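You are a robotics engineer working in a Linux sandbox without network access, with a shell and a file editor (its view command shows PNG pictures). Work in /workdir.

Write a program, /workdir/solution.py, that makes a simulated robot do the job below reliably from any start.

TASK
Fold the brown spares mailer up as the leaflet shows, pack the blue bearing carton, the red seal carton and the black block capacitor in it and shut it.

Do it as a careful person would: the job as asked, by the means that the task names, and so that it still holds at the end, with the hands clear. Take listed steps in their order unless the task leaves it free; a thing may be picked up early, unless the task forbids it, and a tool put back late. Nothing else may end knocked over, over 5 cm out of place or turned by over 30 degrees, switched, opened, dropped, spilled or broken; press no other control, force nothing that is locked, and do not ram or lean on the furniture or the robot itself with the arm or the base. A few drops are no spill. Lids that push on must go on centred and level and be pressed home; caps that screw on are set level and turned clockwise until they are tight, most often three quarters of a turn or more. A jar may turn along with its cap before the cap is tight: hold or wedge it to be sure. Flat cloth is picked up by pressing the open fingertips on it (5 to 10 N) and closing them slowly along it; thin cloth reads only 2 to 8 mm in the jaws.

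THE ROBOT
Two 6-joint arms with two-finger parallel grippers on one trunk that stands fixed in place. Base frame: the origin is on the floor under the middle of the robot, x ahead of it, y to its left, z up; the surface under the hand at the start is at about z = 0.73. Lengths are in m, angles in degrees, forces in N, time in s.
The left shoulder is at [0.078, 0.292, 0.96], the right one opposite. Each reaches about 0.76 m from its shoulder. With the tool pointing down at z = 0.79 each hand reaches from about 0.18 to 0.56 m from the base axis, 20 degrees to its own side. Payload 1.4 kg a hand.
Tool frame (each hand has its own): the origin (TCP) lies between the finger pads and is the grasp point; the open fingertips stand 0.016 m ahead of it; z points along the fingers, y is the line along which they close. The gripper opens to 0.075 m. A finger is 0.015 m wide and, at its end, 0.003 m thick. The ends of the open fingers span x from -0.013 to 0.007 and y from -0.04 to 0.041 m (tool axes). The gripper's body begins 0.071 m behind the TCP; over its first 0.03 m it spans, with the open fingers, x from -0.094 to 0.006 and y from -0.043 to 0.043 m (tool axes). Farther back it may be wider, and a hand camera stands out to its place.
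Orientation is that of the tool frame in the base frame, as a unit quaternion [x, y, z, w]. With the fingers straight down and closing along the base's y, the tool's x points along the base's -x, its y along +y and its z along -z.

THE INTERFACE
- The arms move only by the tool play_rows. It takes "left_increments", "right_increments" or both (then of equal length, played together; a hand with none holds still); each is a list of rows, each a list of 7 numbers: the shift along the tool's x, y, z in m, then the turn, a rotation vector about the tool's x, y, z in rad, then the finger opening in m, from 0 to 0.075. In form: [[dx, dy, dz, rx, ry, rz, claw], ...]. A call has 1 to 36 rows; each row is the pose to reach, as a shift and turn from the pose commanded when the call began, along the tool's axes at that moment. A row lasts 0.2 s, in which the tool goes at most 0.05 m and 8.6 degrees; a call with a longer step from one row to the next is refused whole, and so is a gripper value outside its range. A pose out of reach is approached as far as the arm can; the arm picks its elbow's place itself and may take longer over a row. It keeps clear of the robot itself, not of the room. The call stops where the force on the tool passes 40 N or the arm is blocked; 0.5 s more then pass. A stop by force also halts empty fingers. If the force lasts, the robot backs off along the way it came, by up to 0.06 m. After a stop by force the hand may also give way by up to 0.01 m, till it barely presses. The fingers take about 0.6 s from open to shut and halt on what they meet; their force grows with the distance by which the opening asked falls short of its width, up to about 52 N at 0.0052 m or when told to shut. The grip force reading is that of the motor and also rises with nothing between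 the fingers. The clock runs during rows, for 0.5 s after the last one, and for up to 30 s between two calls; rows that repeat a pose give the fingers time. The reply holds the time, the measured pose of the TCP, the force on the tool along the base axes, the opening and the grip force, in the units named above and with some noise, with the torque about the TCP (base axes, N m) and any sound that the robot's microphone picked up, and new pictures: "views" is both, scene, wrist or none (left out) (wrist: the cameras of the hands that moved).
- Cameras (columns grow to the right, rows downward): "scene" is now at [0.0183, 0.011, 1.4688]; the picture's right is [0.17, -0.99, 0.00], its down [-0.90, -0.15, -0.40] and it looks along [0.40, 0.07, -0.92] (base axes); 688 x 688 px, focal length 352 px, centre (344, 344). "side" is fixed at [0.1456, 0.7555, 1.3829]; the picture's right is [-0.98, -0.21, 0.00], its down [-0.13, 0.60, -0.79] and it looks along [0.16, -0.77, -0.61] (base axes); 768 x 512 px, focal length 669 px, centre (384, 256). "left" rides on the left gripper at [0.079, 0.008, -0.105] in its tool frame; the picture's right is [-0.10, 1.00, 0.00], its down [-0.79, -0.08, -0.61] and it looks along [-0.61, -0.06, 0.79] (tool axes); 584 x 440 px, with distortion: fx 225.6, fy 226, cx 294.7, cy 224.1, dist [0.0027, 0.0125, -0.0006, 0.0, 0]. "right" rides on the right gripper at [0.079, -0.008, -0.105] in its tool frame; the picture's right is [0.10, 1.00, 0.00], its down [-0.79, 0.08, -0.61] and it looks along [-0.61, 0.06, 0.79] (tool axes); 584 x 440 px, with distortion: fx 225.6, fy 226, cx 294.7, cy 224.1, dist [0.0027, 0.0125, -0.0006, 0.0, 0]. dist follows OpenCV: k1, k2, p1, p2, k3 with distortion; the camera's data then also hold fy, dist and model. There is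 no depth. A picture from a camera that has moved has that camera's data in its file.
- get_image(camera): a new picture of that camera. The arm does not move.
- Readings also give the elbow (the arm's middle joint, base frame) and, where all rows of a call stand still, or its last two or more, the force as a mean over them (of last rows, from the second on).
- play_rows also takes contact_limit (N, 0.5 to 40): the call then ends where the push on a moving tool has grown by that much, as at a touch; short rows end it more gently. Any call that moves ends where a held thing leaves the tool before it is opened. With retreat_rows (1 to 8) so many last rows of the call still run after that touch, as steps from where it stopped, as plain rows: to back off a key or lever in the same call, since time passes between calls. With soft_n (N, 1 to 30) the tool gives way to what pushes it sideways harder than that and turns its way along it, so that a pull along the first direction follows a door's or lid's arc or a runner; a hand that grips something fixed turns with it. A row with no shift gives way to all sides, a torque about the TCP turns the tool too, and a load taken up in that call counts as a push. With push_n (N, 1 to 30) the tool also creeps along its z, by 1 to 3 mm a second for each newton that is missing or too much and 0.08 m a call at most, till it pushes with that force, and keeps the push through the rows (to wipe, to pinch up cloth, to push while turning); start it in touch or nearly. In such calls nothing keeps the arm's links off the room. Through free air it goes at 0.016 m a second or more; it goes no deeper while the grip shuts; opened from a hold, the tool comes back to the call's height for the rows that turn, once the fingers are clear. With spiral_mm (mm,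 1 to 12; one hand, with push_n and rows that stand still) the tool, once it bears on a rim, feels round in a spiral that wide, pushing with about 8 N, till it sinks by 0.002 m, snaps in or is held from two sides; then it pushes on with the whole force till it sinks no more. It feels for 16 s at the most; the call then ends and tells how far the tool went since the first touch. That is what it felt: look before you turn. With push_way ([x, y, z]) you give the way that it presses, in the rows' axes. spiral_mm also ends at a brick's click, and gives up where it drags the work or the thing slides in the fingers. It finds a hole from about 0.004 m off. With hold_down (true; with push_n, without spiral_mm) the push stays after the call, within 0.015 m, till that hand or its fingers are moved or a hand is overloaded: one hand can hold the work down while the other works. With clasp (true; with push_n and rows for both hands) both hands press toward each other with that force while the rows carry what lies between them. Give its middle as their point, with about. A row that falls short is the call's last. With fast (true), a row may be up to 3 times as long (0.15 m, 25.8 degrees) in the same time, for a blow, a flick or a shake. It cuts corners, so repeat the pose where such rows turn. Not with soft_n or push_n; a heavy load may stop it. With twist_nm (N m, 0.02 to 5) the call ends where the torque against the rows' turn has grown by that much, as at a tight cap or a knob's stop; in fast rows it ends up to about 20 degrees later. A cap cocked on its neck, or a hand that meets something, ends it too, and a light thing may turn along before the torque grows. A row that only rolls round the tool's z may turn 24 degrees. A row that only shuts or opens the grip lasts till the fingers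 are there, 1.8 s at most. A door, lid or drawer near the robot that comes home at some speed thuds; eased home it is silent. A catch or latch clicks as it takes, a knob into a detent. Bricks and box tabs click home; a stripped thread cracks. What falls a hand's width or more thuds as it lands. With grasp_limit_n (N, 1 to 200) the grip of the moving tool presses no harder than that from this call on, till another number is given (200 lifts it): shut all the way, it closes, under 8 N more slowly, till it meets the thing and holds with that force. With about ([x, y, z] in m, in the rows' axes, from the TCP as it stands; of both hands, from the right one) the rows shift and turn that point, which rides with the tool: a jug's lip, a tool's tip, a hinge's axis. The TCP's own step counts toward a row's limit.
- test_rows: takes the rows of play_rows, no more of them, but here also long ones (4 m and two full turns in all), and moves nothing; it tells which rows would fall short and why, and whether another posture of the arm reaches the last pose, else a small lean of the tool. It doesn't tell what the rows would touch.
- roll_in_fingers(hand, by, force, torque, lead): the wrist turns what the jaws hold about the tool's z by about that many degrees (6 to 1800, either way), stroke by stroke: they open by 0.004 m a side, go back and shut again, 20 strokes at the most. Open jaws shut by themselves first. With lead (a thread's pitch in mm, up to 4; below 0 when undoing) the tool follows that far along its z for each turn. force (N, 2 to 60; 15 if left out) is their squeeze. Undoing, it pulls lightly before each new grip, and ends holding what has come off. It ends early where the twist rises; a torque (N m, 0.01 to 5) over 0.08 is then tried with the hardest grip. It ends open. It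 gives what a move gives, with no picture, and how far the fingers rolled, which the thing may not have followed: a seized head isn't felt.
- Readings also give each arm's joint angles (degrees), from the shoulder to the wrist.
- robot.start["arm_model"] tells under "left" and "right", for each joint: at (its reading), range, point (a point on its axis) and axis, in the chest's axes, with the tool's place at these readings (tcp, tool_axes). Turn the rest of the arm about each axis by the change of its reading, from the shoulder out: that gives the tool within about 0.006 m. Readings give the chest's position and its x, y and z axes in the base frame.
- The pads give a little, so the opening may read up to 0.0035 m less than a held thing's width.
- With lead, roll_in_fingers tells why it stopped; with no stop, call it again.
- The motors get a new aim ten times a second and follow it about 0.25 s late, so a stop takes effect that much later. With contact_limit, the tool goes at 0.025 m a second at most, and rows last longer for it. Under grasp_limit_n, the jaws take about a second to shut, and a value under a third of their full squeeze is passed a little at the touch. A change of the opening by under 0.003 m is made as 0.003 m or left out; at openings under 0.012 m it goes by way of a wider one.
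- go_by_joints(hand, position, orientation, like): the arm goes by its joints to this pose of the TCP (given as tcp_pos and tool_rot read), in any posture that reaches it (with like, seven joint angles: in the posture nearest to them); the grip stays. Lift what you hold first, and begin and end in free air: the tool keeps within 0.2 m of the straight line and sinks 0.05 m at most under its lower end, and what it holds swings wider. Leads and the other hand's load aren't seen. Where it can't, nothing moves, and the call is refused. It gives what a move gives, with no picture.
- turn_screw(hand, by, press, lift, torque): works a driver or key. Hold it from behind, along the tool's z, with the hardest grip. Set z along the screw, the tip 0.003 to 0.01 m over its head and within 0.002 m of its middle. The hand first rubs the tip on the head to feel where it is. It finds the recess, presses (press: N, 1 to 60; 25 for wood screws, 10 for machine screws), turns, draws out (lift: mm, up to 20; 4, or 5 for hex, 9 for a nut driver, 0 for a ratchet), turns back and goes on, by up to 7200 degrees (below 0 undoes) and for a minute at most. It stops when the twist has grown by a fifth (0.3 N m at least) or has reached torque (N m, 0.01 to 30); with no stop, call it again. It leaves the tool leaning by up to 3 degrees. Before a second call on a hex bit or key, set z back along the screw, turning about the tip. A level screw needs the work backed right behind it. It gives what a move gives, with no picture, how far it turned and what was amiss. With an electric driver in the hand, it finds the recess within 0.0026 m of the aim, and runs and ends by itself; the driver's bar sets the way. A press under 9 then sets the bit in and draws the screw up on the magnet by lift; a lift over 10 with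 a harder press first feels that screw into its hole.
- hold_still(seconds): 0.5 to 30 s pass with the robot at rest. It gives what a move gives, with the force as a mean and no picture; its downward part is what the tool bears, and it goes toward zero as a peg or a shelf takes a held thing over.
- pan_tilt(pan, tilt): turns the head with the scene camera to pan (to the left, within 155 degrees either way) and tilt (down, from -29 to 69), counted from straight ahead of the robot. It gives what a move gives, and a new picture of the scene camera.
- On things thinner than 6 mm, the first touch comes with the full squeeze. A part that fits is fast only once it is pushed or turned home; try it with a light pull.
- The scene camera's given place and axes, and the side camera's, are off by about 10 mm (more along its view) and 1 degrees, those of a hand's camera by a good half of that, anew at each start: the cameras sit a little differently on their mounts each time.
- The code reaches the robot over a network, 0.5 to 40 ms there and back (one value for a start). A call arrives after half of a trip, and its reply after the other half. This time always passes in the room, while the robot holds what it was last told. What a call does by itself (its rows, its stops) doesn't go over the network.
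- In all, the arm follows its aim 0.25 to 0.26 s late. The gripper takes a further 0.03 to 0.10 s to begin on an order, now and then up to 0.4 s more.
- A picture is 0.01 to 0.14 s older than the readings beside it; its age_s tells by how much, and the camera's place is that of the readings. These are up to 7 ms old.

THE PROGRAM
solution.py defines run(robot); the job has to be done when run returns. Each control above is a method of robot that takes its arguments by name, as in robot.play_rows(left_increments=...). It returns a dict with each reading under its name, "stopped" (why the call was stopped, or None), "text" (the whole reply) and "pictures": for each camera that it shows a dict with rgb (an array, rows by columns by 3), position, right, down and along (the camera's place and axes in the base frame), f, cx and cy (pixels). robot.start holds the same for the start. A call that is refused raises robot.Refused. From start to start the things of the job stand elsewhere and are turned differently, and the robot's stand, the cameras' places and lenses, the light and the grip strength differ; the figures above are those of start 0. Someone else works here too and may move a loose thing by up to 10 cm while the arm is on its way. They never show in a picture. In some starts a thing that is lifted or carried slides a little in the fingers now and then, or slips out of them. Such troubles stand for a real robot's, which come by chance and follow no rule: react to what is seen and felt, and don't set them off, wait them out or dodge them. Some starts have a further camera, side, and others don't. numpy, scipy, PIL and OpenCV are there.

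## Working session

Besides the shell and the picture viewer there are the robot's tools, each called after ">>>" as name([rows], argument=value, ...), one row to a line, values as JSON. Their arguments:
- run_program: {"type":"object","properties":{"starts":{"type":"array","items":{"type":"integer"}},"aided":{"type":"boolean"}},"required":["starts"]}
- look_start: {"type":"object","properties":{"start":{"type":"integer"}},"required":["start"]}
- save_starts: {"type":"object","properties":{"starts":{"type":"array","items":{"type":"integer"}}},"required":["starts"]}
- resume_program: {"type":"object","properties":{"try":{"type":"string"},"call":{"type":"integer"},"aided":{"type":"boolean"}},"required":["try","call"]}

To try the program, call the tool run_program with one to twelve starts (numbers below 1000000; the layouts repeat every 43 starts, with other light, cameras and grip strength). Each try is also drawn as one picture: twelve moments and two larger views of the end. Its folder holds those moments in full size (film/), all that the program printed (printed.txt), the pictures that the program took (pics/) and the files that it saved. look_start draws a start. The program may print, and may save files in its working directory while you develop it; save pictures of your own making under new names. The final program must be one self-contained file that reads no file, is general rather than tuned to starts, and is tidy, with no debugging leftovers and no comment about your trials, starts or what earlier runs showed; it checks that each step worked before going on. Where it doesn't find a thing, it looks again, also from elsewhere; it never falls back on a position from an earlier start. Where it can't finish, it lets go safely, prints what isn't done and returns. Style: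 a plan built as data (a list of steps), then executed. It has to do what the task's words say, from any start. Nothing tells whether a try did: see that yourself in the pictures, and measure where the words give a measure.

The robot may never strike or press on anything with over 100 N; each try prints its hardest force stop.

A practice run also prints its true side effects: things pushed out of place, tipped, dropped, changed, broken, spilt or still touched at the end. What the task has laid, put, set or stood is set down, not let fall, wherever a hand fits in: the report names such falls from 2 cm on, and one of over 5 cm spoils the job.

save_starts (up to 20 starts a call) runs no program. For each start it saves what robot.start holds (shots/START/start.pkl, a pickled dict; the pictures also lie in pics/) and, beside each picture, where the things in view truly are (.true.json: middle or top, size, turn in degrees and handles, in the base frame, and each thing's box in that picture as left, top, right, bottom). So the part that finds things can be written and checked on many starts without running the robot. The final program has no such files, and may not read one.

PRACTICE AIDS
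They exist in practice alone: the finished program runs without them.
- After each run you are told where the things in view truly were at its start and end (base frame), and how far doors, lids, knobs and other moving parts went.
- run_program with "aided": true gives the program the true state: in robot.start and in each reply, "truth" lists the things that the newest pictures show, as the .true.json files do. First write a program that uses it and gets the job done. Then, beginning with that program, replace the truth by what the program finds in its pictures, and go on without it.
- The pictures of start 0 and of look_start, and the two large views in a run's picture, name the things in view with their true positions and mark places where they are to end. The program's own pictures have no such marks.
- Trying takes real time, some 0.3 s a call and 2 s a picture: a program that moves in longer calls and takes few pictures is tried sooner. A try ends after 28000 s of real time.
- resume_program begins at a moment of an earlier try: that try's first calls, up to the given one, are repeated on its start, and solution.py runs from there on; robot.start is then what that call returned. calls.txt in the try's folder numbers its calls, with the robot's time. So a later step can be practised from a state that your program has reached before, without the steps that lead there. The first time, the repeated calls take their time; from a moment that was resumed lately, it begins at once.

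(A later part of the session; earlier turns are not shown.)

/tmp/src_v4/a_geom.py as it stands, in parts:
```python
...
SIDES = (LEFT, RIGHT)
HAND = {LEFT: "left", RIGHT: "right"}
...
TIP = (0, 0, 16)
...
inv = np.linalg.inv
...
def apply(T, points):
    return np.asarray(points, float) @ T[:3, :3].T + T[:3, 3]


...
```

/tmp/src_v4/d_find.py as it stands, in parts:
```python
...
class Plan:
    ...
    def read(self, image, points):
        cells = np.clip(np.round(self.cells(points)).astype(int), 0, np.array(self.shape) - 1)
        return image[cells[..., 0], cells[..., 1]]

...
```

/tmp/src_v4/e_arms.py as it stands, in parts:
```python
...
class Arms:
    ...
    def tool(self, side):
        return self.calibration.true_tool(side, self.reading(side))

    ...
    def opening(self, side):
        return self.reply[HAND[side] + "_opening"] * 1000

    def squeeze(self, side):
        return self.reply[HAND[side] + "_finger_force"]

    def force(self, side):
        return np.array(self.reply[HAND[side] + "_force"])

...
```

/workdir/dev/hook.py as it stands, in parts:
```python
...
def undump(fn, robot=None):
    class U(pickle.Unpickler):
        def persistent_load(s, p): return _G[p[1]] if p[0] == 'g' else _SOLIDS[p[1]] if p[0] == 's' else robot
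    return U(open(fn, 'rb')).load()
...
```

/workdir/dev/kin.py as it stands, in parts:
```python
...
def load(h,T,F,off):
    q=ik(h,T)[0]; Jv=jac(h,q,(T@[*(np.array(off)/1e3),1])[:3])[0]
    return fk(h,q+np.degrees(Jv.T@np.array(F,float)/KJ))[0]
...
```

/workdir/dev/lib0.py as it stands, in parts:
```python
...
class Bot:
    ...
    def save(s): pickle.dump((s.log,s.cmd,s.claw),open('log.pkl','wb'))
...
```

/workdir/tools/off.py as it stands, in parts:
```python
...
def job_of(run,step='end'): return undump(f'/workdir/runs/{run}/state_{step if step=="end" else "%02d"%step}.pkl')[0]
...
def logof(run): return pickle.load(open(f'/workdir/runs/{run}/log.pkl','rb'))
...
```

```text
The mailer is folded, packed and shut.

start 308: the program ran to its end; ended at 616 s after 461 calls; force stops 1, the hardest at 47 N; side effects: none; picture: runs/145_start308/film.png
truly, at the start (base frame, m): brown spares mailer middle [0.416, -0.195, 0.731], turned -22.0 degrees; blue bearing carton middle [0.317, 0.167, 0.738], turned 87.0 degrees; brown spares mailer inside top [0.417, -0.191, 0.733], turned -22.0 degrees; red seal carton middle [0.533, 0.127, 0.74], turned 5.0 degrees; black block capacitor middle [0.619, -0.389, 0.739], turned 124.0 degrees; brown spares mailer front wall middle [0.385, -0.272, 0.731], turned to 0.0 degrees (shut 90.0, open 0.0); brown spares mailer right front ear middle [0.49, -0.312, 0.731], turned to -0.0 degrees (shut 90.0, open 0.0); brown spares mailer left front ear middle [0.281, -0.229, 0.731], turned to -0.0 degrees (shut 90.0, open 0.0); brown spares mailer right outer wall middle [0.532, -0.241, 0.731], turned to -0.0 degrees (shut 90.0, open 0.0); brown spares mailer right wall top middle [0.564, -0.254, 0.731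], turned to -0.0 degrees (shut 90.0, open 0.0); brown spares mailer left outer wall middle [0.3, -0.148, 0.731], turned to -0.0 degrees (shut 90.0, open 0.0); brown spares mailer left lid wing middle [0.379, -0.003, 0.731], turned to 0.0 degrees (shut 90.0, open 0.0); brown spares mailer left back ear middle [0.341, -0.077, 0.731], turned to 0.0 degrees (shut 90.0, open 0.0); brown spares mailer right inner wall middle [0.596, -0.266, 0.731], turned to -0.0 degrees (shut 90.0, open 0.0); brown spares mailer back wall middle [0.447, -0.117, 0.731], turned to -0.0 degrees (shut 90.0, open 0.0); brown spares mailer left wall top middle [0.267, -0.136, 0.731], turned to -0.0 degrees (shut 90.0, open 0.0)
truly, at the end (base frame, m): brown spares mailer middle [0.381, -0.004, 0.731], turned -86.0 degrees; blue bearing carton middle [0.376, 0.04, 0.741], turned -179.0 degrees; brown spares mailer inside top [0.385, -0.004, 0.733], turned -86.0 degrees; red seal carton middle [0.38, -0.004, 0.743], turned -1.0 degrees; black block capacitor middle [0.386, -0.053, 0.742], turned -177.0 degrees; brown spares mailer right wall top middle [0.387, -0.094, 0.795], turned to 80.8 degrees (shut 90.0, open 0.0); brown spares mailer left wall top middle [0.376, 0.086, 0.795], turned to 80.1 degrees (shut 90.0, open 0.0); brown spares mailer right front ear middle [0.358, -0.096, 0.762], turned to 89.5 degrees (shut 90.0, open 0.0); brown spares mailer left front ear middle [0.347, 0.084, 0.762], turned to 89.5 degrees (shut 90.0, open 0.0); brown spares mailer right outer wall middle [0.387, -0.097, 0.763], turned to 89.6 degrees (shut 90.0, open 0.0); brown spares mailer left outer wall middle [0.376, 0.089, 0.763], turned to 89.6 degrees (shut 90.0, open 0.0); brown spares mailer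 right inner wall middle [0.387, -0.09, 0.765], turned to 98.4 degrees (shut 90.0, open 0.0); brown spares mailer left inner wall middle [0.376, 0.082, 0.765], turned to 99.2 degrees (shut 90.0, open 0.0); brown spares mailer right lid wing middle [0.388, -0.081, 0.77], turned to 103.2 degrees (shut 90.0, open 0.0); brown spares mailer left lid wing middle [0.378, 0.074, 0.769], turned to 99.0 degrees (shut 90.0, open 0.0); large former block middle [0.37, 0.44, 0.736], turned -8.0 degrees
truly, parts that move: brown spares mailer front wall turns from 90 (shut) to 0 (open) degrees: 0 at the start, -25.9 to 89.6 on the way, 89.2 at the end; brown spares mailer right front ear turns from 90 (shut) to 0 (open) degrees: -0 at the start, -0 to 172 on the way, 89.5 at the end; brown spares mailer left front ear turns from 90 (shut) to 0 (open) degrees: -0 at the start, -0 to 171.6 on the way, 89.5 at the end; brown spares mailer right outer wall turns from 90 (shut) to 0 (open) degrees: -0 at the start, -0 to 90.4 on the way, 89.6 at the end; brown spares mailer right wall top turns from 90 (shut) to 0 (open) degrees: -0 at the start, -0.1 to 98.1 on the way, 80.8 at the end; brown spares mailer left outer wall turns from 90 (shut) to 0 (open) degrees: -0 at the start, -4.9 to 90.4 on the way, 89.6 at the end; brown spares mailer left lid wing turns from 90 (shut) to 0 (open) degrees: 0 at the start, -1.2 to 172 on the way, 99 at the end; brown spares mailer left back ear turns from 90 (shut) to 0 (open) degrees: 0 at the start, -0.4 to 167.1 on the way, 89.5 at the end
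The mailer is folded, packed and shut.

start 309: the program ran to its end; ended at 605 s after 441 calls; force stops 0; side effects: none; picture: runs/145_start309/film.png
truly, at the start (base frame, m): brown spares mailer middle [0.437, 0.112, 0.731], turned -111.0 degrees; blue bearing carton middle [0.62, 0.433, 0.738], turned -3.0 degrees; brown spares mailer inside top [0.441, 0.11, 0.733], turned -111.0 degrees; red seal carton middle [0.711, 0.324, 0.74], turned -41.0 degrees; black block capacitor middle [0.485, -0.167, 0.739], turned 155.0 degrees; brown spares mailer left front ear middle [0.402, 0.246, 0.731], turned to -0.0 degrees (shut 90.0, open 0.0); brown spares mailer right inner wall middle [0.367, -0.069, 0.731], turned to -0.0 degrees (shut 90.0, open 0.0); brown spares mailer right front ear middle [0.321, 0.036, 0.731], turned to -0.0 degrees (shut 90.0, open 0.0); brown spares mailer right wall top middle [0.38, -0.038, 0.731], turned to -0.0 degrees (shut 90.0, open 0.0); brown spares mailer right outer wall middle [0.392, -0.005, 0.731], turned to -0.0 degrees (shut 90.0, open 0.0); brown spares mailer front wall middle [0.36, 0.141, 0.731], turned to 0.0 degrees (shut 90.0, open 0.0); brown spares mailer left outer wall middle [0.483, 0.228, 0.731], turned to -0.0 degrees (shut 90.0, open 0.0); brown spares mailer left wall top middle [0.495, 0.261, 0.731], turned to -0.0 degrees (shut 90.0, open 0.0); brown spares mailer left inner wall middle [0.507, 0.292, 0.731], turned to -0.0 degrees (shut 90.0, open 0.0); brown spares mailer right back ear middle [0.473, -0.023, 0.731], turned to 0.0 degrees (shut 90.0, open 0.0); brown spares mailer left back ear middle [0.554, 0.187, 0.731], turned to 0.0 degrees (shut 90.0, open 0.0)
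truly, at the end (base frame, m): brown spares mailer middle [0.386, 0.002, 0.731], turned -84.0 degrees; blue bearing carton middle [0.379, 0.045, 0.741], turned 94.0 degrees; red seal carton middle [0.386, 0.003, 0.743], turned 1.0 degrees; black block capacitor middle [0.393, -0.044, 0.742], turned -175.0 degrees; brown spares mailer right wall top middle [0.396, -0.088, 0.795], turned to 80.4 degrees (shut 90.0, open 0.0); brown spares mailer left wall top middle [0.377, 0.092, 0.795], turned to 79.8 degrees (shut 90.0, open 0.0); brown spares mailer left front ear middle [0.348, 0.088, 0.762], turned to 89.5 degrees (shut 90.0, open 0.0); brown spares mailer right outer wall middle [0.396, -0.091, 0.763], turned to 89.6 degrees (shut 90.0, open 0.0); brown spares mailer left outer wall middle [0.377, 0.095, 0.763], turned to 89.6 degrees (shut 90.0, open 0.0); brown spares mailer right inner wall middle [0.395, -0.084, 0.765], turned to 98.9 degrees (shut 90.0, open 0.0); brown spares mailer left inner wall middle [0.377, 0.088, 0.765], turned to 99.4 degrees (shut 90.0, open 0.0); brown spares mailer right lid wing middle [0.396, -0.074, 0.77], turned to 103.2 degrees (shut 90.0, open 0.0); brown spares mailer left lid wing middle [0.38, 0.08, 0.77], turned to 98.5 degrees (shut 90.0, open 0.0); brown spares mailer left back ear middle [0.405, 0.094, 0.761], turned to 89.5 degrees (shut 90.0, open 0.0); brown spares mailer right back ear middle [0.424, -0.085, 0.761], turned to 89.5 degrees (shut 90.0, open 0.0); brown spares mailer front wall middle [0.335, -0.004, 0.763], turned to 89.2 degrees (shut 90.0, open 0.0)
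truly, parts that move: brown spares mailer left front ear turns from 90 (shut) to 0 (open) degrees: -0 at the start, -0 to 172 on the way, 89.5 at the end; brown spares mailer right inner wall turns from 90 (shut) to 0 (open) degrees: -0 at the start, -0 to 110.2 on the way, 98.9 at the end; brown spares mailer right front ear turns from 90 (shut) to 0 (open) degrees: -0 at the start, -0 to 172 on the way, 89.5 at the end; brown spares mailer right wall top turns from 90 (shut) to 0 (open) degrees: -0 at the start, -0.1 to 97.9 on the way, 80.4 at the end; brown spares mailer right outer wall turns from 90 (shut) to 0 (open) degrees: -0 at the start, -0 to 90.4 on the way, 89.6 at the end; brown spares mailer front wall turns from 90 (shut) to 0 (open) degrees: 0 at the start, -27.3 to 90.6 on the way, 89.2 at the end; brown spares mailer left outer wall turns from 90 (shut) to 0 (open) degrees: -0 at the start, -5.2 to 90.4 on the way, 89.6 at the end; brown spares mailer left wall top turns from 90 (shut) to 0 (open) degrees: -0 at the start, -0 to 98 on the way, 79.8 at the end
The mailer is folded, packed and shut.
```

```bash
cd /workdir; cat /tmp/mont.py; ls runs/145_start307/film | tr '\n' ' '; echo; ls runs/145_start307/pics | grep png | tail -40 | tr '\n' ' '; echo; for s in 300 302 303 307 308; do echo $s; grep -n -i "force\|stop" runs/145_start$s/calls.txt | grep -v "contact_limit" | cut -c1-200 | head -4; done; head -5 runs/145_start307/calls.txt | cut -c1-200
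```

```text
import glob, os, re, json, numpy as np
from PIL import Image, ImageDraw
rows=[]
W=300
sheet=Image.new('RGB',(W*6, 4*230),'black')
for i,s in enumerate(range(251,263)):
    fs=sorted(glob.glob(f'runs/124_start{s}/pics/*_scene.png'), key=lambda p:int(os.path.basename(p).split('_')[0]))
    def crop(p):
        j=json.load(open(p[:-4]+'.json'))
        im=Image.open(p).convert('RGB')
        pos=np.array(j['position']); r=np.array(j['right']); d=np.array(j['down']); a=np.array(j['along'])
        v=np.array([0.39,0.0,0.77])-pos
        u=j['cx']+j['f']*v@r/(v@a); w=j['cy']+j['f']*v@d/(v@a)
        c=im.crop((int(u-65),int(w-55),int(u+65),int(w+45))).resize((W,230),Image.LANCZOS)
        return c
    # last scene picture with the lid still up: 4th from the end
    a=crop(fs[-4]); b=crop(fs[-1])
    a=Image.fromarray((255*(np.asarray(a)/255.)**0.6).astype('uint8'))
    for k,c in enumerate((a,b)):
        ImageDraw.Draw(c).text((4,4),f'{s}',fill='yellow')
        sheet.paste(c,((i%3*2+k)*W,i//3*230))
sheet.save('/tmp/mont124.png')
00_0s.png 01_30s.png 02_72s.png 03_122s.png 04_178s.png 05_268s.png 06_362s.png 07_407s.png 08_444s.png 09_504s.png 10_561s.png 11_616s.png 
317_right.png 320_scene.png 321_left.png 322_right.png 362_scene.png 363_left.png 364_right.png 367_scene.png 368_left.png 369_right.png 373_scene.png 374_left.png 375_right.png 377_left.png 390_left.png 392_scene.png 393_left.png 394_right.png 396_left.png 410_left.png 412_scene.png 413_left.png 414_right.png 416_right.png 430_right.png 432_scene.png 433_left.png 434_right.png 438_scene.png 439_left.png 440_right.png 454_scene.png 455_left.png 456_right.png 489_scene.png 490_left.png 491_right.png 497_scene.png 498_left.png 499_right.png 
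300
302
303
307
308
1 2.2 s play_rows
2 3.3 s pan_tilt
3 3.3 s get_image
4 4.4 s get_image
5 4.4 s get_image
```

```bash
cd /workdir; cat > /tmp/mont2.py <<'P'
import glob, os, sys, json, numpy as np
from PIL import Image, ImageDraw
run, first = sys.argv[1], int(sys.argv[2])
W,H=300,230
sheet=Image.new('RGB',(W*6, 4*H),'black')
num=lambda p:int(os.path.basename(p).split('_')[0])
for i,s in enumerate(range(first,first+12)):
    d=f'runs/{run}_start{s}/pics/'
    if not os.path.isdir(d): continue
    sc=sorted(glob.glob(d+'*_scene.png'),key=num); rs=sorted(glob.glob(d+'*_right.png'),key=num)
    lone=[p for p in rs if not os.path.exists(d+f'{num(p)-1:03d}_left.png')]
    def crop(p,at,w,h):
        j=json.load(open(p[:-4]+'.json')); im=Image.open(p).convert('RGB')
        v=np.array(at)-j['position']; a=v@j['along']
        u=j['cx']+j['f']*v@j['right']/a; y=j['cy']+j['f']*v@j['down']/a
        return im.crop((int(u-w),int(y-h),int(u+w),int(y+h))).resize((W,H),Image.LANCZOS)
    a=crop(lone[-1],(0.385,0,0.75),125,96); b=crop(sc[-1],(0.385,0,0.77),65,50)
    a=Image.fromarray((255*(np.asarray(a)/255.)**0.6).astype('uint8'))
    for k,c in enumerate((a,b)):
        ImageDraw.Draw(c).text((4,4),f'{s}',fill='yellow'); sheet.paste(c,((i%3*2+k)*W,i//3*H))
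sheet.save('/tmp/mont.png')
P
python /tmp/mont2.py 145 298
```

```text
(no output)
```

View /tmp/mont.png

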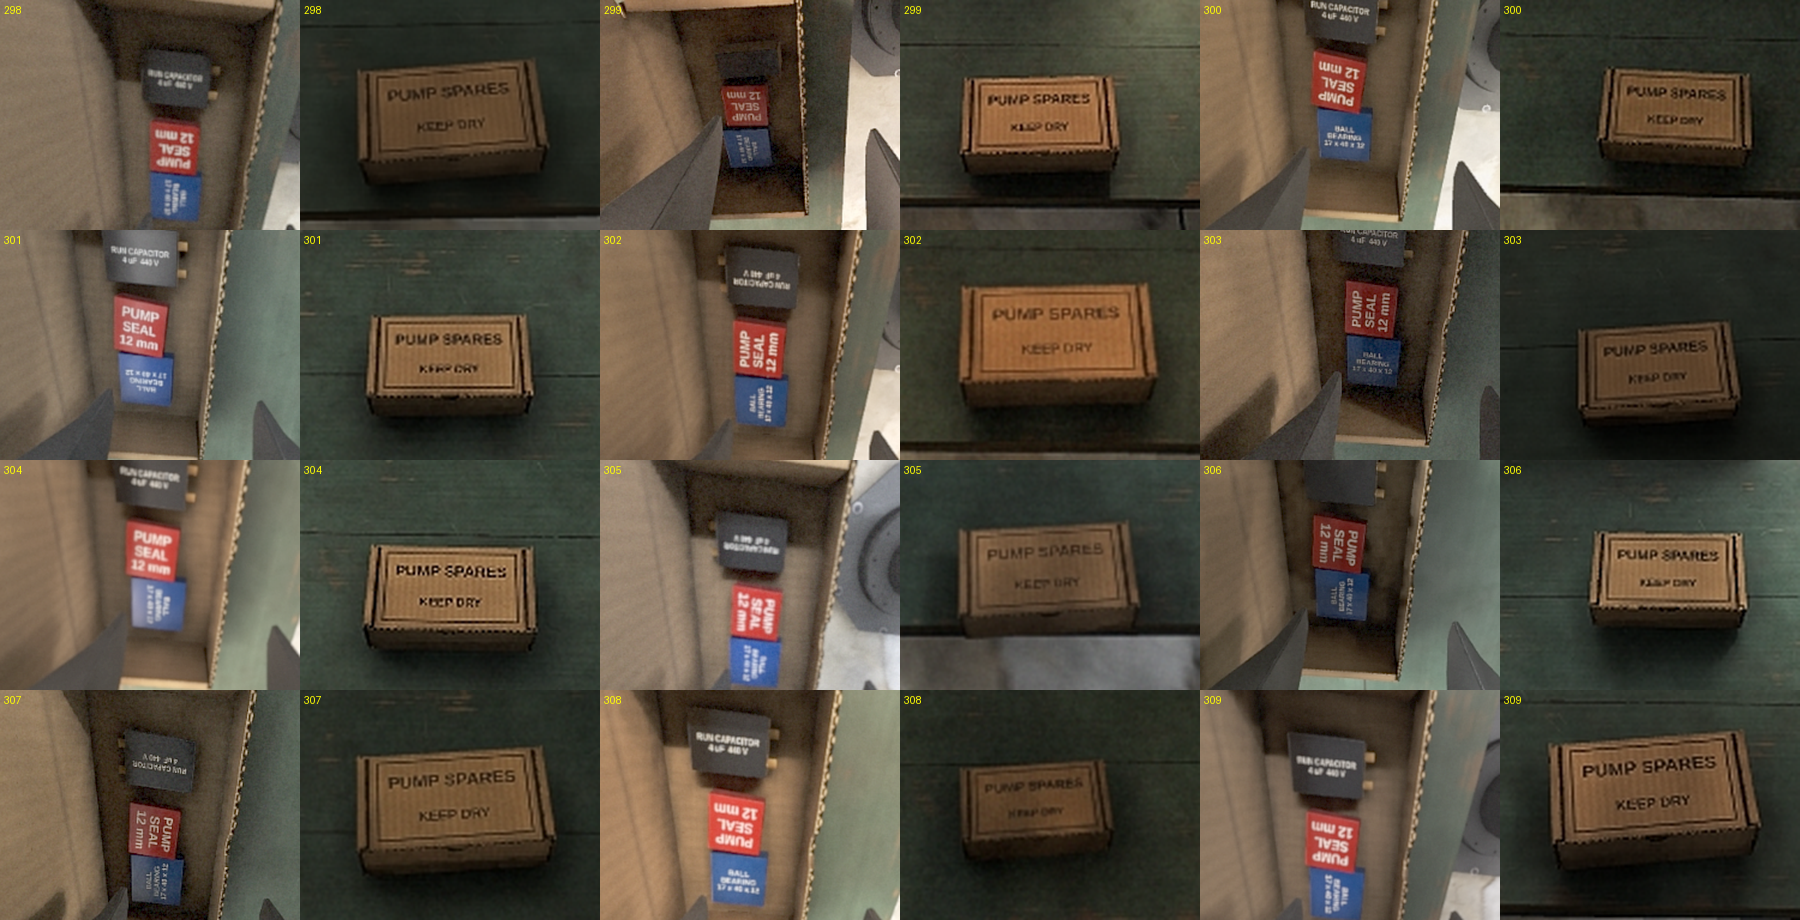

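```bash
cd /workdir; python - <<'P'
exec(open('/workdir/tools/off.py').read())
import os,re
for run in sorted(os.listdir('runs')):
    if run.split('_')[0] not in ('120','122','123','124','125','131'): continue
    if not os.path.exists(f'runs/{run}/log.pkl'): continue
    starts=[]
    for f in sorted(glob.glob(f'runs/{run}/state_[0-9]*.pkl')):
        try: j,n=undump(f); starts.append((n,j.stepname))
        except Exception: pass
    for n,nm,kw,r in logof(run):
        s=r.get('stopped')
        if s and 'as much as' not in s and 'left the tool' not in s:
            st=[x for x in starts if x[0]<n][-1]
            print(run,n,st[1],n-st[0],s[:90])
P
cat runs/145_start308/printed.txt; sed -n '/def play/,/def move/p' src/e_arms.py
```

```text
120_start217 79 square the blank 14 stopped in row 5 (right hand): the force on the tool passed its limit at 41 N (the reading
120_start217 177 raise the front wall 48 stopped in row 3 (right hand): the force on the tool passed its limit at 40 N (the reading
120_start221 158 raise the front wall 45 stopped in row 1 (right hand): the force on the tool passed its limit at 40 N (the reading
123_start239 161 raise the front wall 45 stopped in row 1 (right hand): the force on the tool passed its limit at 40 N (the reading
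123_start241 140 raise the front wall 46 stopped in row 1 (right hand): the force on the tool passed its limit at 49 N (the reading
123_start246 91 square the blank 37 stopped in row 3 (left hand): the force on the tool passed its limit at 40 N (the readings
123_start247 132 raise the front wall 45 stopped in row 1 (right hand): the force on the tool passed its limit at 41 N (the reading
123_start248 165 raise the front wall 47 stopped in row 1 (right hand): the force on the tool passed its limit at 40 N (the reading
125_start270 124 raise the front wall 45 stopped in row 1 (right hand): the force on the tool passed its limit at 42 N (the reading
131_start282 166 raise the front wall 46 stopped in row 1 (right hand): the force on the tool passed its limit at 43 N (the reading
The mailer is folded, packed and shut.
    def play(self, rows, **options):
        """Plays rows of poses and openings.  If one is stopped or out of reach, which ends them, returns its number,
        why it was stopped and the hands that fell short."""
        for first in range(0, len(rows[min(rows)]), 36):
            increments = {}
            for side, steps in rows.items():
                back = inv(self.asked[side])
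                increments[HAND[side] + "_increments"] = [
                    [*map(float, nudge_of(back @ T) * np.repeat([1e-3, np.pi / 180], 3)), float(np.clip(claw, 0, 75)) / 1000]
                    for T, claw in steps[first:first + 36]]
            self.call("play_rows", **increments, **options)
            why, short = self.reply["stopped"], [side for side in rows if self.short(side)]
            row = re.search(r"row (\d+)", why or "".join(map(self.short, short)))
            count = min(first + (int(row[1]) if row else 36), len(steps))
            for side, steps in rows.items():
                self.asked[side], self.claw[side] = steps[count - 1]
            for side in sorted(SIDES, key=lambda side: side not in rows) if why else short:
                pushing = not why and norm(self.force(side)) > 6 and spare(side, self.asked[side]) > 3
                self.anchor(side, self.asked[side] if pushing or side not in rows else self.reading(side))
            if why or short:
                return count - 1, why, short
        return None

    def move(self, paths, speed=150, spin=35, dwell=0, may_stop=False, laden=False, **options):
```

```bash
cd /workdir; python - <<'P'
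exec(open('/workdir/tools/off.py').read())
def sh(run,a,b):
    j=job_of(run,8); F=j.frame
    for n,nm,kw,r in logof(run):
        if nm=='play_rows' and a<=n<=b:
            j.arms.reply=r; o=f'{n} '
            for g in SIDES:
                k=HAND[g]+'_increments'
                T=inv(F)@j.arms.tool(g)
                o+=f"{HAND[g][0].upper() if k in kw else HAND[g][0]}{np.round(apply(T,TIP)).astype(int).tolist()} o{j.arms.opening(g):.1f} g{j.arms.squeeze(g):.0f} F{np.round(F[:3,:3].T@j.arms.force(g)).astype(int).tolist()} "
                if k in kw: o+=f"<{len(kw[k])}r c{kw[k][-1][6]*1e3:.0f} L{kw.get('grasp_limit_n','')}> "
            print(o.replace(', ',','), 'STOP' if r.get('stopped') else '')
sh('131_start282',155,172); print(); sh('123_start241',134,145)
P
```

```text
155 l[-75,-74,19] o59.1 g7 F[1,-3,19] R[71,-82,10] o74.9 g0 F[1,-1,2] <1r c75 L>  
156 l[-75,-74,19] o59.1 g7 F[1,-4,19] R[71,-82,9] o74.9 g0 F[0,-1,5] <1r c75 L>  
157 l[-75,-74,19] o59.1 g7 F[1,-3,18] R[75,-86,7] o74.9 g0 F[0,0,19] <6r c75 L>  
158 l[-75,-74,19] o59.1 g7 F[1,-3,20] R[74,-87,7] o75.0 g0 F[-1,0,18] <2r c75 L>  
159 l[-75,-74,19] o59.1 g6 F[0,-3,19] R[74,-80,7] o51.3 g9 F[-2,1,14] <1r c0 L10>  
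160 L[-75,-79,23] o73.7 g0 F[2,-1,22] <1r c75 L200> r[74,-80,7] o51.3 g9 F[-1,1,15]  
161 L[-74,-80,29] o75.0 g0 F[0,1,-2] <4r c75 L> r[73,-81,7] o51.3 g9 F[-1,1,15]  
162 L[-71,-81,15] o75.0 g0 F[0,0,0] <5r c75 L200> r[73,-81,7] o51.3 g8 F[0,1,15]  
163 L[-281,-76,202] o75.0 g0 F[0,0,-1] <16r c75 L> r[73,-81,7] o51.3 g9 F[-1,1,16]  
164 l[-281,-76,202] o75.0 g0 F[-1,0,-1] R[74,-74,10] o49.2 g17 F[1,-4,15] <6r c30 L20>  
165 l[-281,-76,202] o75.0 g0 F[0,0,-1] R[73,-73,10] o48.8 g16 F[1,-6,15] <1r c15 L20>  
166 l[-281,-76,202] o75.0 g0 F[0,-1,1] R[71,-70,13] o43.3 g1 F[-1,1,-2] <1r c7 L200>  STOP
169 l[-282,-75,200] o75.0 g0 F[0,1,0] R[67,-61,15] o2.1 g56 F[1,1,2] <1r c0 L200>  
170 L[-49,-55,31] o40.1 g0 F[-1,0,0] <17r c40 L> r[67,-61,15] o2.1 g56 F[-1,1,2]  
171 L[-50,-58,31] o2.3 g56 F[0,1,3] <1r c0 L200> r[67,-60,15] o2.3 g56 F[1,-2,5]  
172 l[-49,-58,31] o2.3 g56 F[0,-1,2] R[67,-58,15] o2.3 g57 F[0,-2,0] <1r c0 L>  

134 L[-74,-80,20] o73.7 g0 F[0,-2,24] <1r c75 L200> r[74,-80,5] o55.4 g7 F[-1,1,15]  
135 L[-73,-81,27] o74.9 g0 F[0,-1,1] <4r c75 L> r[74,-80,5] o55.4 g8 F[0,0,18]  
136 L[-72,-83,16] o74.9 g0 F[1,0,0] <5r c75 L200> r[74,-81,5] o55.4 g8 F[0,1,16]  
137 L[-282,-78,200] o74.9 g0 F[0,-1,-1] <16r c75 L> r[74,-81,5] o55.4 g7 F[0,2,15]  
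138 l[-282,-78,200] o74.9 g0 F[0,0,0] R[73,-74,9] o50.6 g16 F[0,-3,14] <6r c30 L20>  
139 l[-282,-78,200] o74.9 g0 F[0,-1,0] R[72,-67,9] o47.8 g17 F[1,-5,14] <1r c15 L20>  
140 l[-282,-78,200] o74.9 g0 F[0,-1,0] R[66,-56,16] o2.6 g17 F[0,-1,2] <1r c7 L200>  STOP
143 l[-282,-78,200] o74.9 g0 F[0,1,1] R[65,-52,17] o2.4 g39 F[1,-1,0] <1r c0 L200>  
144 L[-51,-52,33] o39.8 g0 F[-1,0,1] <17r c40 L> r[65,-52,17] o2.2 g38 F[0,0,1]  
145 L[-51,-53,32] o2.2 g60 F[1,1,1] <1r c0 L200> r[65,-51,17] o2.4 g38 F[0,-1,0]  
```

```bash
cd /workdir; cmp solution.py /tmp/final_v4.py && echo same; grep -n -i -E "\bopen\(|pickle|truth|debug|trial|earlier run|start[0-9]|sys\.|imwrite|TODO" solution.py; grep -n "print(" solution.py; grep -n "#" solution.py | cut -c1-110; sed -n 1,22p solution.py
```

```text
same
603:def footprint(frame):
629:    outside = plan.distance(plan.mask(footprint(frame)))
642:    _, frame = plan.best(like, 1 - like, shown, lambda yaw: footprint(pose(rz(yaw))), range(-180, 180, 5), 25)
690:    def footprint(self, frame):
1136:        ours = plan.mask(footprint(self.frame) + [part.footprint(T) for part, T in self.places.items()], 15)
1214:        swept = [shape for frame in frames for shape in footprint(frame)] + [np.array(oblong(345, 445, -320, 320))]
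1220:        others = plan.mask([other.footprint(T) for other, T in self.places.items() if other is not part])
1269:        limit = max(self.span()[1] - 15, *(np.vstack(footprint(T))[:, 0].max() for T in (path[0], path[-1])))
1270:        return [shift(x=min(0, limit - np.vstack(footprint(T))[:, 0].max())) @ T for T in path]
1840:            corners = packed.footprint(place)[:, :2]
1998:        print(f"{name}: {failure}")
2023:    print("Not done: " + "; ".join(undone) if undone else "The mailer is folded, packed and shut.")
25:# ---------------------------------------------------------------- geometry
171:# ---------------------------------------------------------------- the arms
265:# ---------------------------------------------------------------- the mailer
349:# ---------------------------------------------------------------- pictures
550:# ---------------------------------------------------------------- finding things on the bench
749:# ---------------------------------------------------------------- the robot
950:# ---------------------------------------------------------------- the job
1072:    # ---- looking round
1146:    # ---- the parts
1258:    # ---- squaring the blank
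1366:    # ---- the front wall
1484:    # ---- the back wall
1521:    # ---- the ears
1617:    # ---- the side walls
1722:    # ---- packing
1847:    # ---- the lid
1960:# ---------------------------------------------------------------- the plan
"""Folds the spares mailer, packs the three parts in it and shuts it.

Lengths are in mm, angles in degrees, forces in N.  A side is -1 (left) or +1 (right).
The mailer's frame has x to its right, y toward its lid and z up from the bench.
"""
import re
from collections import Counter
from itertools import chain, product, takewhile

import cv2
import numpy as np
from scipy.spatial import ConvexHull, QhullError
from scipy.spatial.transform import Rotation

LEFT, RIGHT = -1, 1
SIDES = (LEFT, RIGHT)
HAND = {LEFT: "left", RIGHT: "right"}
BENCH = 730.0
TIP = (0, 0, 16)
UP = np.array([0, 0, 1.0])
inv = np.linalg.inv
norm = np.linalg.norm
```

>>> run_program(starts=[310,311,312,313,314,315,316,317,318,319,320,321])

```text
start 310: the program ran to its end; ended at 610 s after 448 calls; force stops 0; side effects: none; picture: runs/146_start310/film.png
truly, at the start (base frame, m): brown spares mailer middle [0.336, 0.01, 0.731], turned -104.0 degrees; blue bearing carton middle [0.563, 0.295, 0.738], turned -39.0 degrees; brown spares mailer inside top [0.34, 0.009, 0.733], turned -104.0 degrees; red seal carton middle [0.323, 0.327, 0.74], turned -53.0 degrees; black block capacitor middle [0.539, -0.208, 0.739], turned -169.0 degrees; brown spares mailer right outer wall middle [0.305, -0.111, 0.731], turned to -0.0 degrees (shut 90.0, open 0.0); brown spares mailer left inner wall middle [0.384, 0.198, 0.731], turned to -0.0 degrees (shut 90.0, open 0.0); brown spares mailer left wall top middle [0.376, 0.165, 0.731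], turned to -0.0 degrees (shut 90.0, open 0.0); brown spares mailer right wall top middle [0.296, -0.145, 0.731], turned to -0.0 degrees (shut 90.0, open 0.0); brown spares mailer right back ear middle [0.387, -0.119, 0.731], turned to 0.0 degrees (shut 90.0, open 0.0); brown spares mailer left outer wall middle [0.367, 0.131, 0.731], turned to -0.0 degrees (shut 90.0, open 0.0); brown spares mailer right inner wall middle [0.288, -0.178, 0.731], turned to -0.0 degrees (shut 90.0, open 0.0); brown spares mailer right front ear middle [0.229, -0.079, 0.731], turned to -0.0 degrees (shut 90.0, open 0.0); brown spares mailer left front ear middle [0.285, 0.139, 0.731], turned to -0.0 degrees (shut 90.0, open 0.0); brown spares mailer left back ear middle [0.443, 0.099, 0.731], turned to 0.0 degrees (shut 90.0, open 0.0); brown spares mailer back wall middle [0.417, -0.011, 0.731], turned to -0.0 degrees (shut 90.0, open 0.0)
truly, at the end (base frame, m): brown spares mailer middle [0.38, -0.016, 0.731], turned -91.0 degrees; brown spares mailer inside top [0.384, -0.016, 0.733], turned -91.0 degrees; red seal carton middle [0.382, -0.014, 0.743], turned -7.0 degrees; black block capacitor middle [0.375, -0.061, 0.742], turned 179.0 degrees; brown spares mailer right wall top middle [0.378, -0.106, 0.795], turned to 79.6 degrees (shut 90.0, open 0.0); brown spares mailer left wall top middle [0.383, 0.075, 0.795], turned to 79.7 degrees (shut 90.0, open 0.0); brown spares mailer right front ear middle [0.349, -0.105, 0.762], turned to 89.5 degrees (shut 90.0, open 0.0); brown spares mailer left front ear middle [0.354, 0.075, 0.762], turned to 89.5 degrees (shut 90.0, open 0.0); brown spares mailer right outer wall middle [0.378, -0.109, 0.763], turned to 89.6 degrees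 (shut 90.0, open 0.0); brown spares mailer right inner wall middle [0.378, -0.102, 0.765], turned to 99.6 degrees (shut 90.0, open 0.0); brown spares mailer left outer wall middle [0.383, 0.078, 0.763], turned to 89.6 degrees (shut 90.0, open 0.0); brown spares mailer right lid wing middle [0.38, -0.092, 0.77], turned to 103.2 degrees (shut 90.0, open 0.0); brown spares mailer left inner wall middle [0.383, 0.071, 0.765], turned to 99.5 degrees (shut 90.0, open 0.0); brown spares mailer left lid wing middle [0.384, 0.063, 0.77], turned to 99.1 degrees (shut 90.0, open 0.0); brown spares mailer right back ear middle [0.406, -0.106, 0.761], turned to 89.5 degrees (shut 90.0, open 0.0); brown spares mailer left back ear middle [0.411, 0.074, 0.761], turned to 89.5 degrees (shut 90.0, open 0.0)
truly, parts that move: brown spares mailer right outer wall turns from 90 (shut) to 0 (open) degrees: -0 at the start, -0 to 90.4 on the way, 89.6 at the end; brown spares mailer left inner wall turns from 90 (shut) to 0 (open) degrees: -0 at the start, -0 to 110.6 on the way, 99.5 at the end; brown spares mailer left wall top turns from 90 (shut) to 0 (open) degrees: -0 at the start, -0 to 98.2 on the way, 79.7 at the end; brown spares mailer right wall top turns from 90 (shut) to 0 (open) degrees: -0 at the start, -0.1 to 98.1 on the way, 79.6 at the end; brown spares mailer right back ear turns from 90 (shut) to 0 (open) degrees: 0 at the start, 0 to 170.4 on the way, 89.5 at the end; brown spares mailer left outer wall turns from 90 (shut) to 0 (open) degrees: -0 at the start, -5.3 to 90.4 on the way, 89.6 at the end; brown spares mailer right inner wall turns from 90 (shut) to 0 (open) degrees: -0 at the start, -0 to 111.2 on the way, 99.6 at the end; brown spares mailer right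 front ear turns from 90 (shut) to 0 (open) degrees: -0 at the start, -0 to 172 on the way, 89.5 at the end
The mailer is folded, packed and shut.

start 311: the program ran to its end; ended at 606 s after 441 calls; force stops 0; side effects: none; picture: runs/146_start311/film.png
truly, at the start (base frame, m): brown spares mailer middle [0.328, 0.025, 0.731], turned -60.0 degrees; blue bearing carton middle [0.374, 0.316, 0.738], turned -32.0 degrees; brown spares mailer inside top [0.331, 0.027, 0.733], turned -60.0 degrees; red seal carton middle [0.292, 0.29, 0.74], turned 143.0 degrees; black block capacitor middle [0.493, -0.227, 0.739], turned 5.0 degrees; brown spares mailer front wall middle [0.257, -0.017, 0.731], turned to 0.0 degrees (shut 90.0, open 0.0); brown spares mailer right front ear middle [0.315, -0.114, 0.731], turned to -0.0 degrees (shut 90.0, open 0.0); brown spares mailer right outer wall middle [0.391, -0.083, 0.731], turned to -0.0 degrees (shut 90.0, open 0.0); brown spares mailer left front ear middle [0.2, 0.08, 0.731], turned to -0.0 degrees (shut 90.0, open 0.0); brown spares mailer right wall top middle [0.409, -0.113, 0.731], turned to -0.0 degrees (shut 90.0, open 0.0); brown spares mailer back wall middle [0.4, 0.067, 0.731], turned to -0.0 degrees (shut 90.0, open 0.0); brown spares mailer left outer wall middle [0.264, 0.132, 0.731], turned to -0.0 degrees (shut 90.0, open 0.0); brown spares mailer right back ear middle [0.455, -0.031, 0.731], turned to 0.0 degrees (shut 90.0, open 0.0); brown spares mailer right inner wall middle [0.426, -0.142, 0.731], turned to -0.0 degrees (shut 90.0, open 0.0); brown spares mailer left back ear middle [0.341, 0.163, 0.731], turned to 0.0 degrees (shut 90.0, open 0.0); brown spares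 mailer left inner wall middle [0.23, 0.192, 0.731], turned to -0.0 degrees (shut 90.0, open 0.0)
truly, at the end (base frame, m): brown spares mailer middle [0.38, 0.003, 0.731], turned -86.0 degrees; blue bearing carton middle [0.374, 0.048, 0.741], turned 3.0 degrees; red seal carton middle [0.38, 0.004, 0.743], turned 89.0 degrees; black block capacitor middle [0.382, -0.044, 0.742], turned 3.0 degrees; brown spares mailer right wall top middle [0.386, -0.087, 0.795], turned to 79.9 degrees (shut 90.0, open 0.0); brown spares mailer left wall top middle [0.373, 0.093, 0.795], turned to 80.2 degrees (shut 90.0, open 0.0); brown spares mailer right front ear middle [0.357, -0.089, 0.762], turned to 89.5 degrees (shut 90.0, open 0.0); brown spares mailer left front ear middle [0.344, 0.091, 0.762], turned to 89.5 degrees (shut 90.0, open 0.0); brown spares mailer right outer wall middle [0.386, -0.091, 0.763], turned to 89.6 degrees (shut 90.0, open 0.0); brown spares mailer left outer wall middle [0.373, 0.096, 0.763], turned to 89.6 degrees (shut 90.0, open 0.0); brown spares mailer right inner wall middle [0.386, -0.084, 0.765], turned to 99.4 degrees (shut 90.0, open 0.0); brown spares mailer left inner wall middle [0.374, 0.089, 0.765], turned to 99.0 degrees (shut 90.0, open 0.0); brown spares mailer right lid wing middle [0.386, -0.074, 0.77], turned to 103.2 degrees (shut 90.0, open 0.0); brown spares mailer left lid wing middle [0.376, 0.081, 0.77], turned to 98.8 degrees (shut 90.0, open 0.0); brown spares mailer left back ear middle [0.402, 0.095, 0.761], turned to 89.5 degrees (shut 90.0, open 0.0); brown spares mailer lid middle [0.38, 0.003, 0.792], turned to 91.3 degrees (shut 90.0, open 0.0)
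truly, parts that move: brown spares mailer front wall turns from 90 (shut) to 0 (open) degrees: 0 at the start, -27.7 to 90.4 on the way, 89.2 at the end; brown spares mailer right front ear turns from 90 (shut) to 0 (open) degrees: -0 at the start, -0 to 172 on the way, 89.5 at the end; brown spares mailer right outer wall turns from 90 (shut) to 0 (open) degrees: -0 at the start, -0 to 90.4 on the way, 89.6 at the end; brown spares mailer left front ear turns from 90 (shut) to 0 (open) degrees: -0 at the start, -0 to 172 on the way, 89.5 at the end; brown spares mailer right wall top turns from 90 (shut) to 0 (open) degrees: -0 at the start, -0.1 to 98.2 on the way, 79.9 at the end; brown spares mailer back wall turns from 90 (shut) to 0 (open) degrees: -0 at the start, -0 to 138.8 on the way, 91.2 at the end; brown spares mailer left outer wall turns from 90 (shut) to 0 (open) degrees: -0 at the start, -5 to 90.4 on the way, 89.6 at the end; brown spares mailer right back ear turns from 90 (shut) to 0 (open) degrees: 0 at the start, 0 to 169 on the way, 89.4 at the end
move the blue bearing carton aside: the hand missed the blue bearing carton
The mailer is folded, packed and shut.

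start 312: the program ran to its end; ended at 655 s after 485 calls; force stops 0; side effects: none; picture: runs/146_start312/film.png
truly, at the start (base frame, m): brown spares mailer middle [0.405, 0.043, 0.731], turned -130.0 degrees; blue bearing carton middle [0.307, 0.356, 0.738], turned 57.0 degrees; brown spares mailer inside top [0.408, 0.04, 0.733], turned -130.0 degrees; red seal carton middle [0.491, 0.312, 0.74], turned -55.0 degrees; black block capacitor middle [0.549, -0.266, 0.739], turned 175.0 degrees; brown spares mailer right wall top middle [0.303, -0.08, 0.731], turned to -0.0 degrees (shut 90.0, open 0.0); brown spares mailer right inner wall middle [0.281, -0.106, 0.731], turned to -0.0 degrees (shut 90.0, open 0.0); brown spares mailer right outer wall middle [0.325, -0.053, 0.731], turned to -0.0 degrees (shut 90.0, open 0.0); brown spares mailer right back ear middle [0.396, -0.096, 0.731], turned to 0.0 degrees (shut 90.0, open 0.0); brown spares mailer right front ear middle [0.27, 0.009, 0.731], turned to -0.0 degrees (shut 90.0, open 0.0); brown spares mailer right lid wing middle [0.464, -0.143, 0.731], turned to 0.0 degrees (shut 90.0, open 0.0); brown spares mailer back wall middle [0.469, -0.01, 0.731], turned to -0.0 degrees (shut 90.0, open 0.0); brown spares mailer front wall middle [0.342, 0.096, 0.731], turned to 0.0 degrees (shut 90.0, open 0.0); brown spares mailer left front ear middle [0.415, 0.182, 0.731], turned to -0.0 degrees (shut 90.0, open 0.0); brown spares mailer lid middle [0.531, -0.062, 0.731], turned to -0.0 degrees (shut 90.0, open 0.0); brown spares mailer left outer wall middle [0.485, 0.139, 0.731], turned to -0.0 degrees (shut 90.0, open 0.0)
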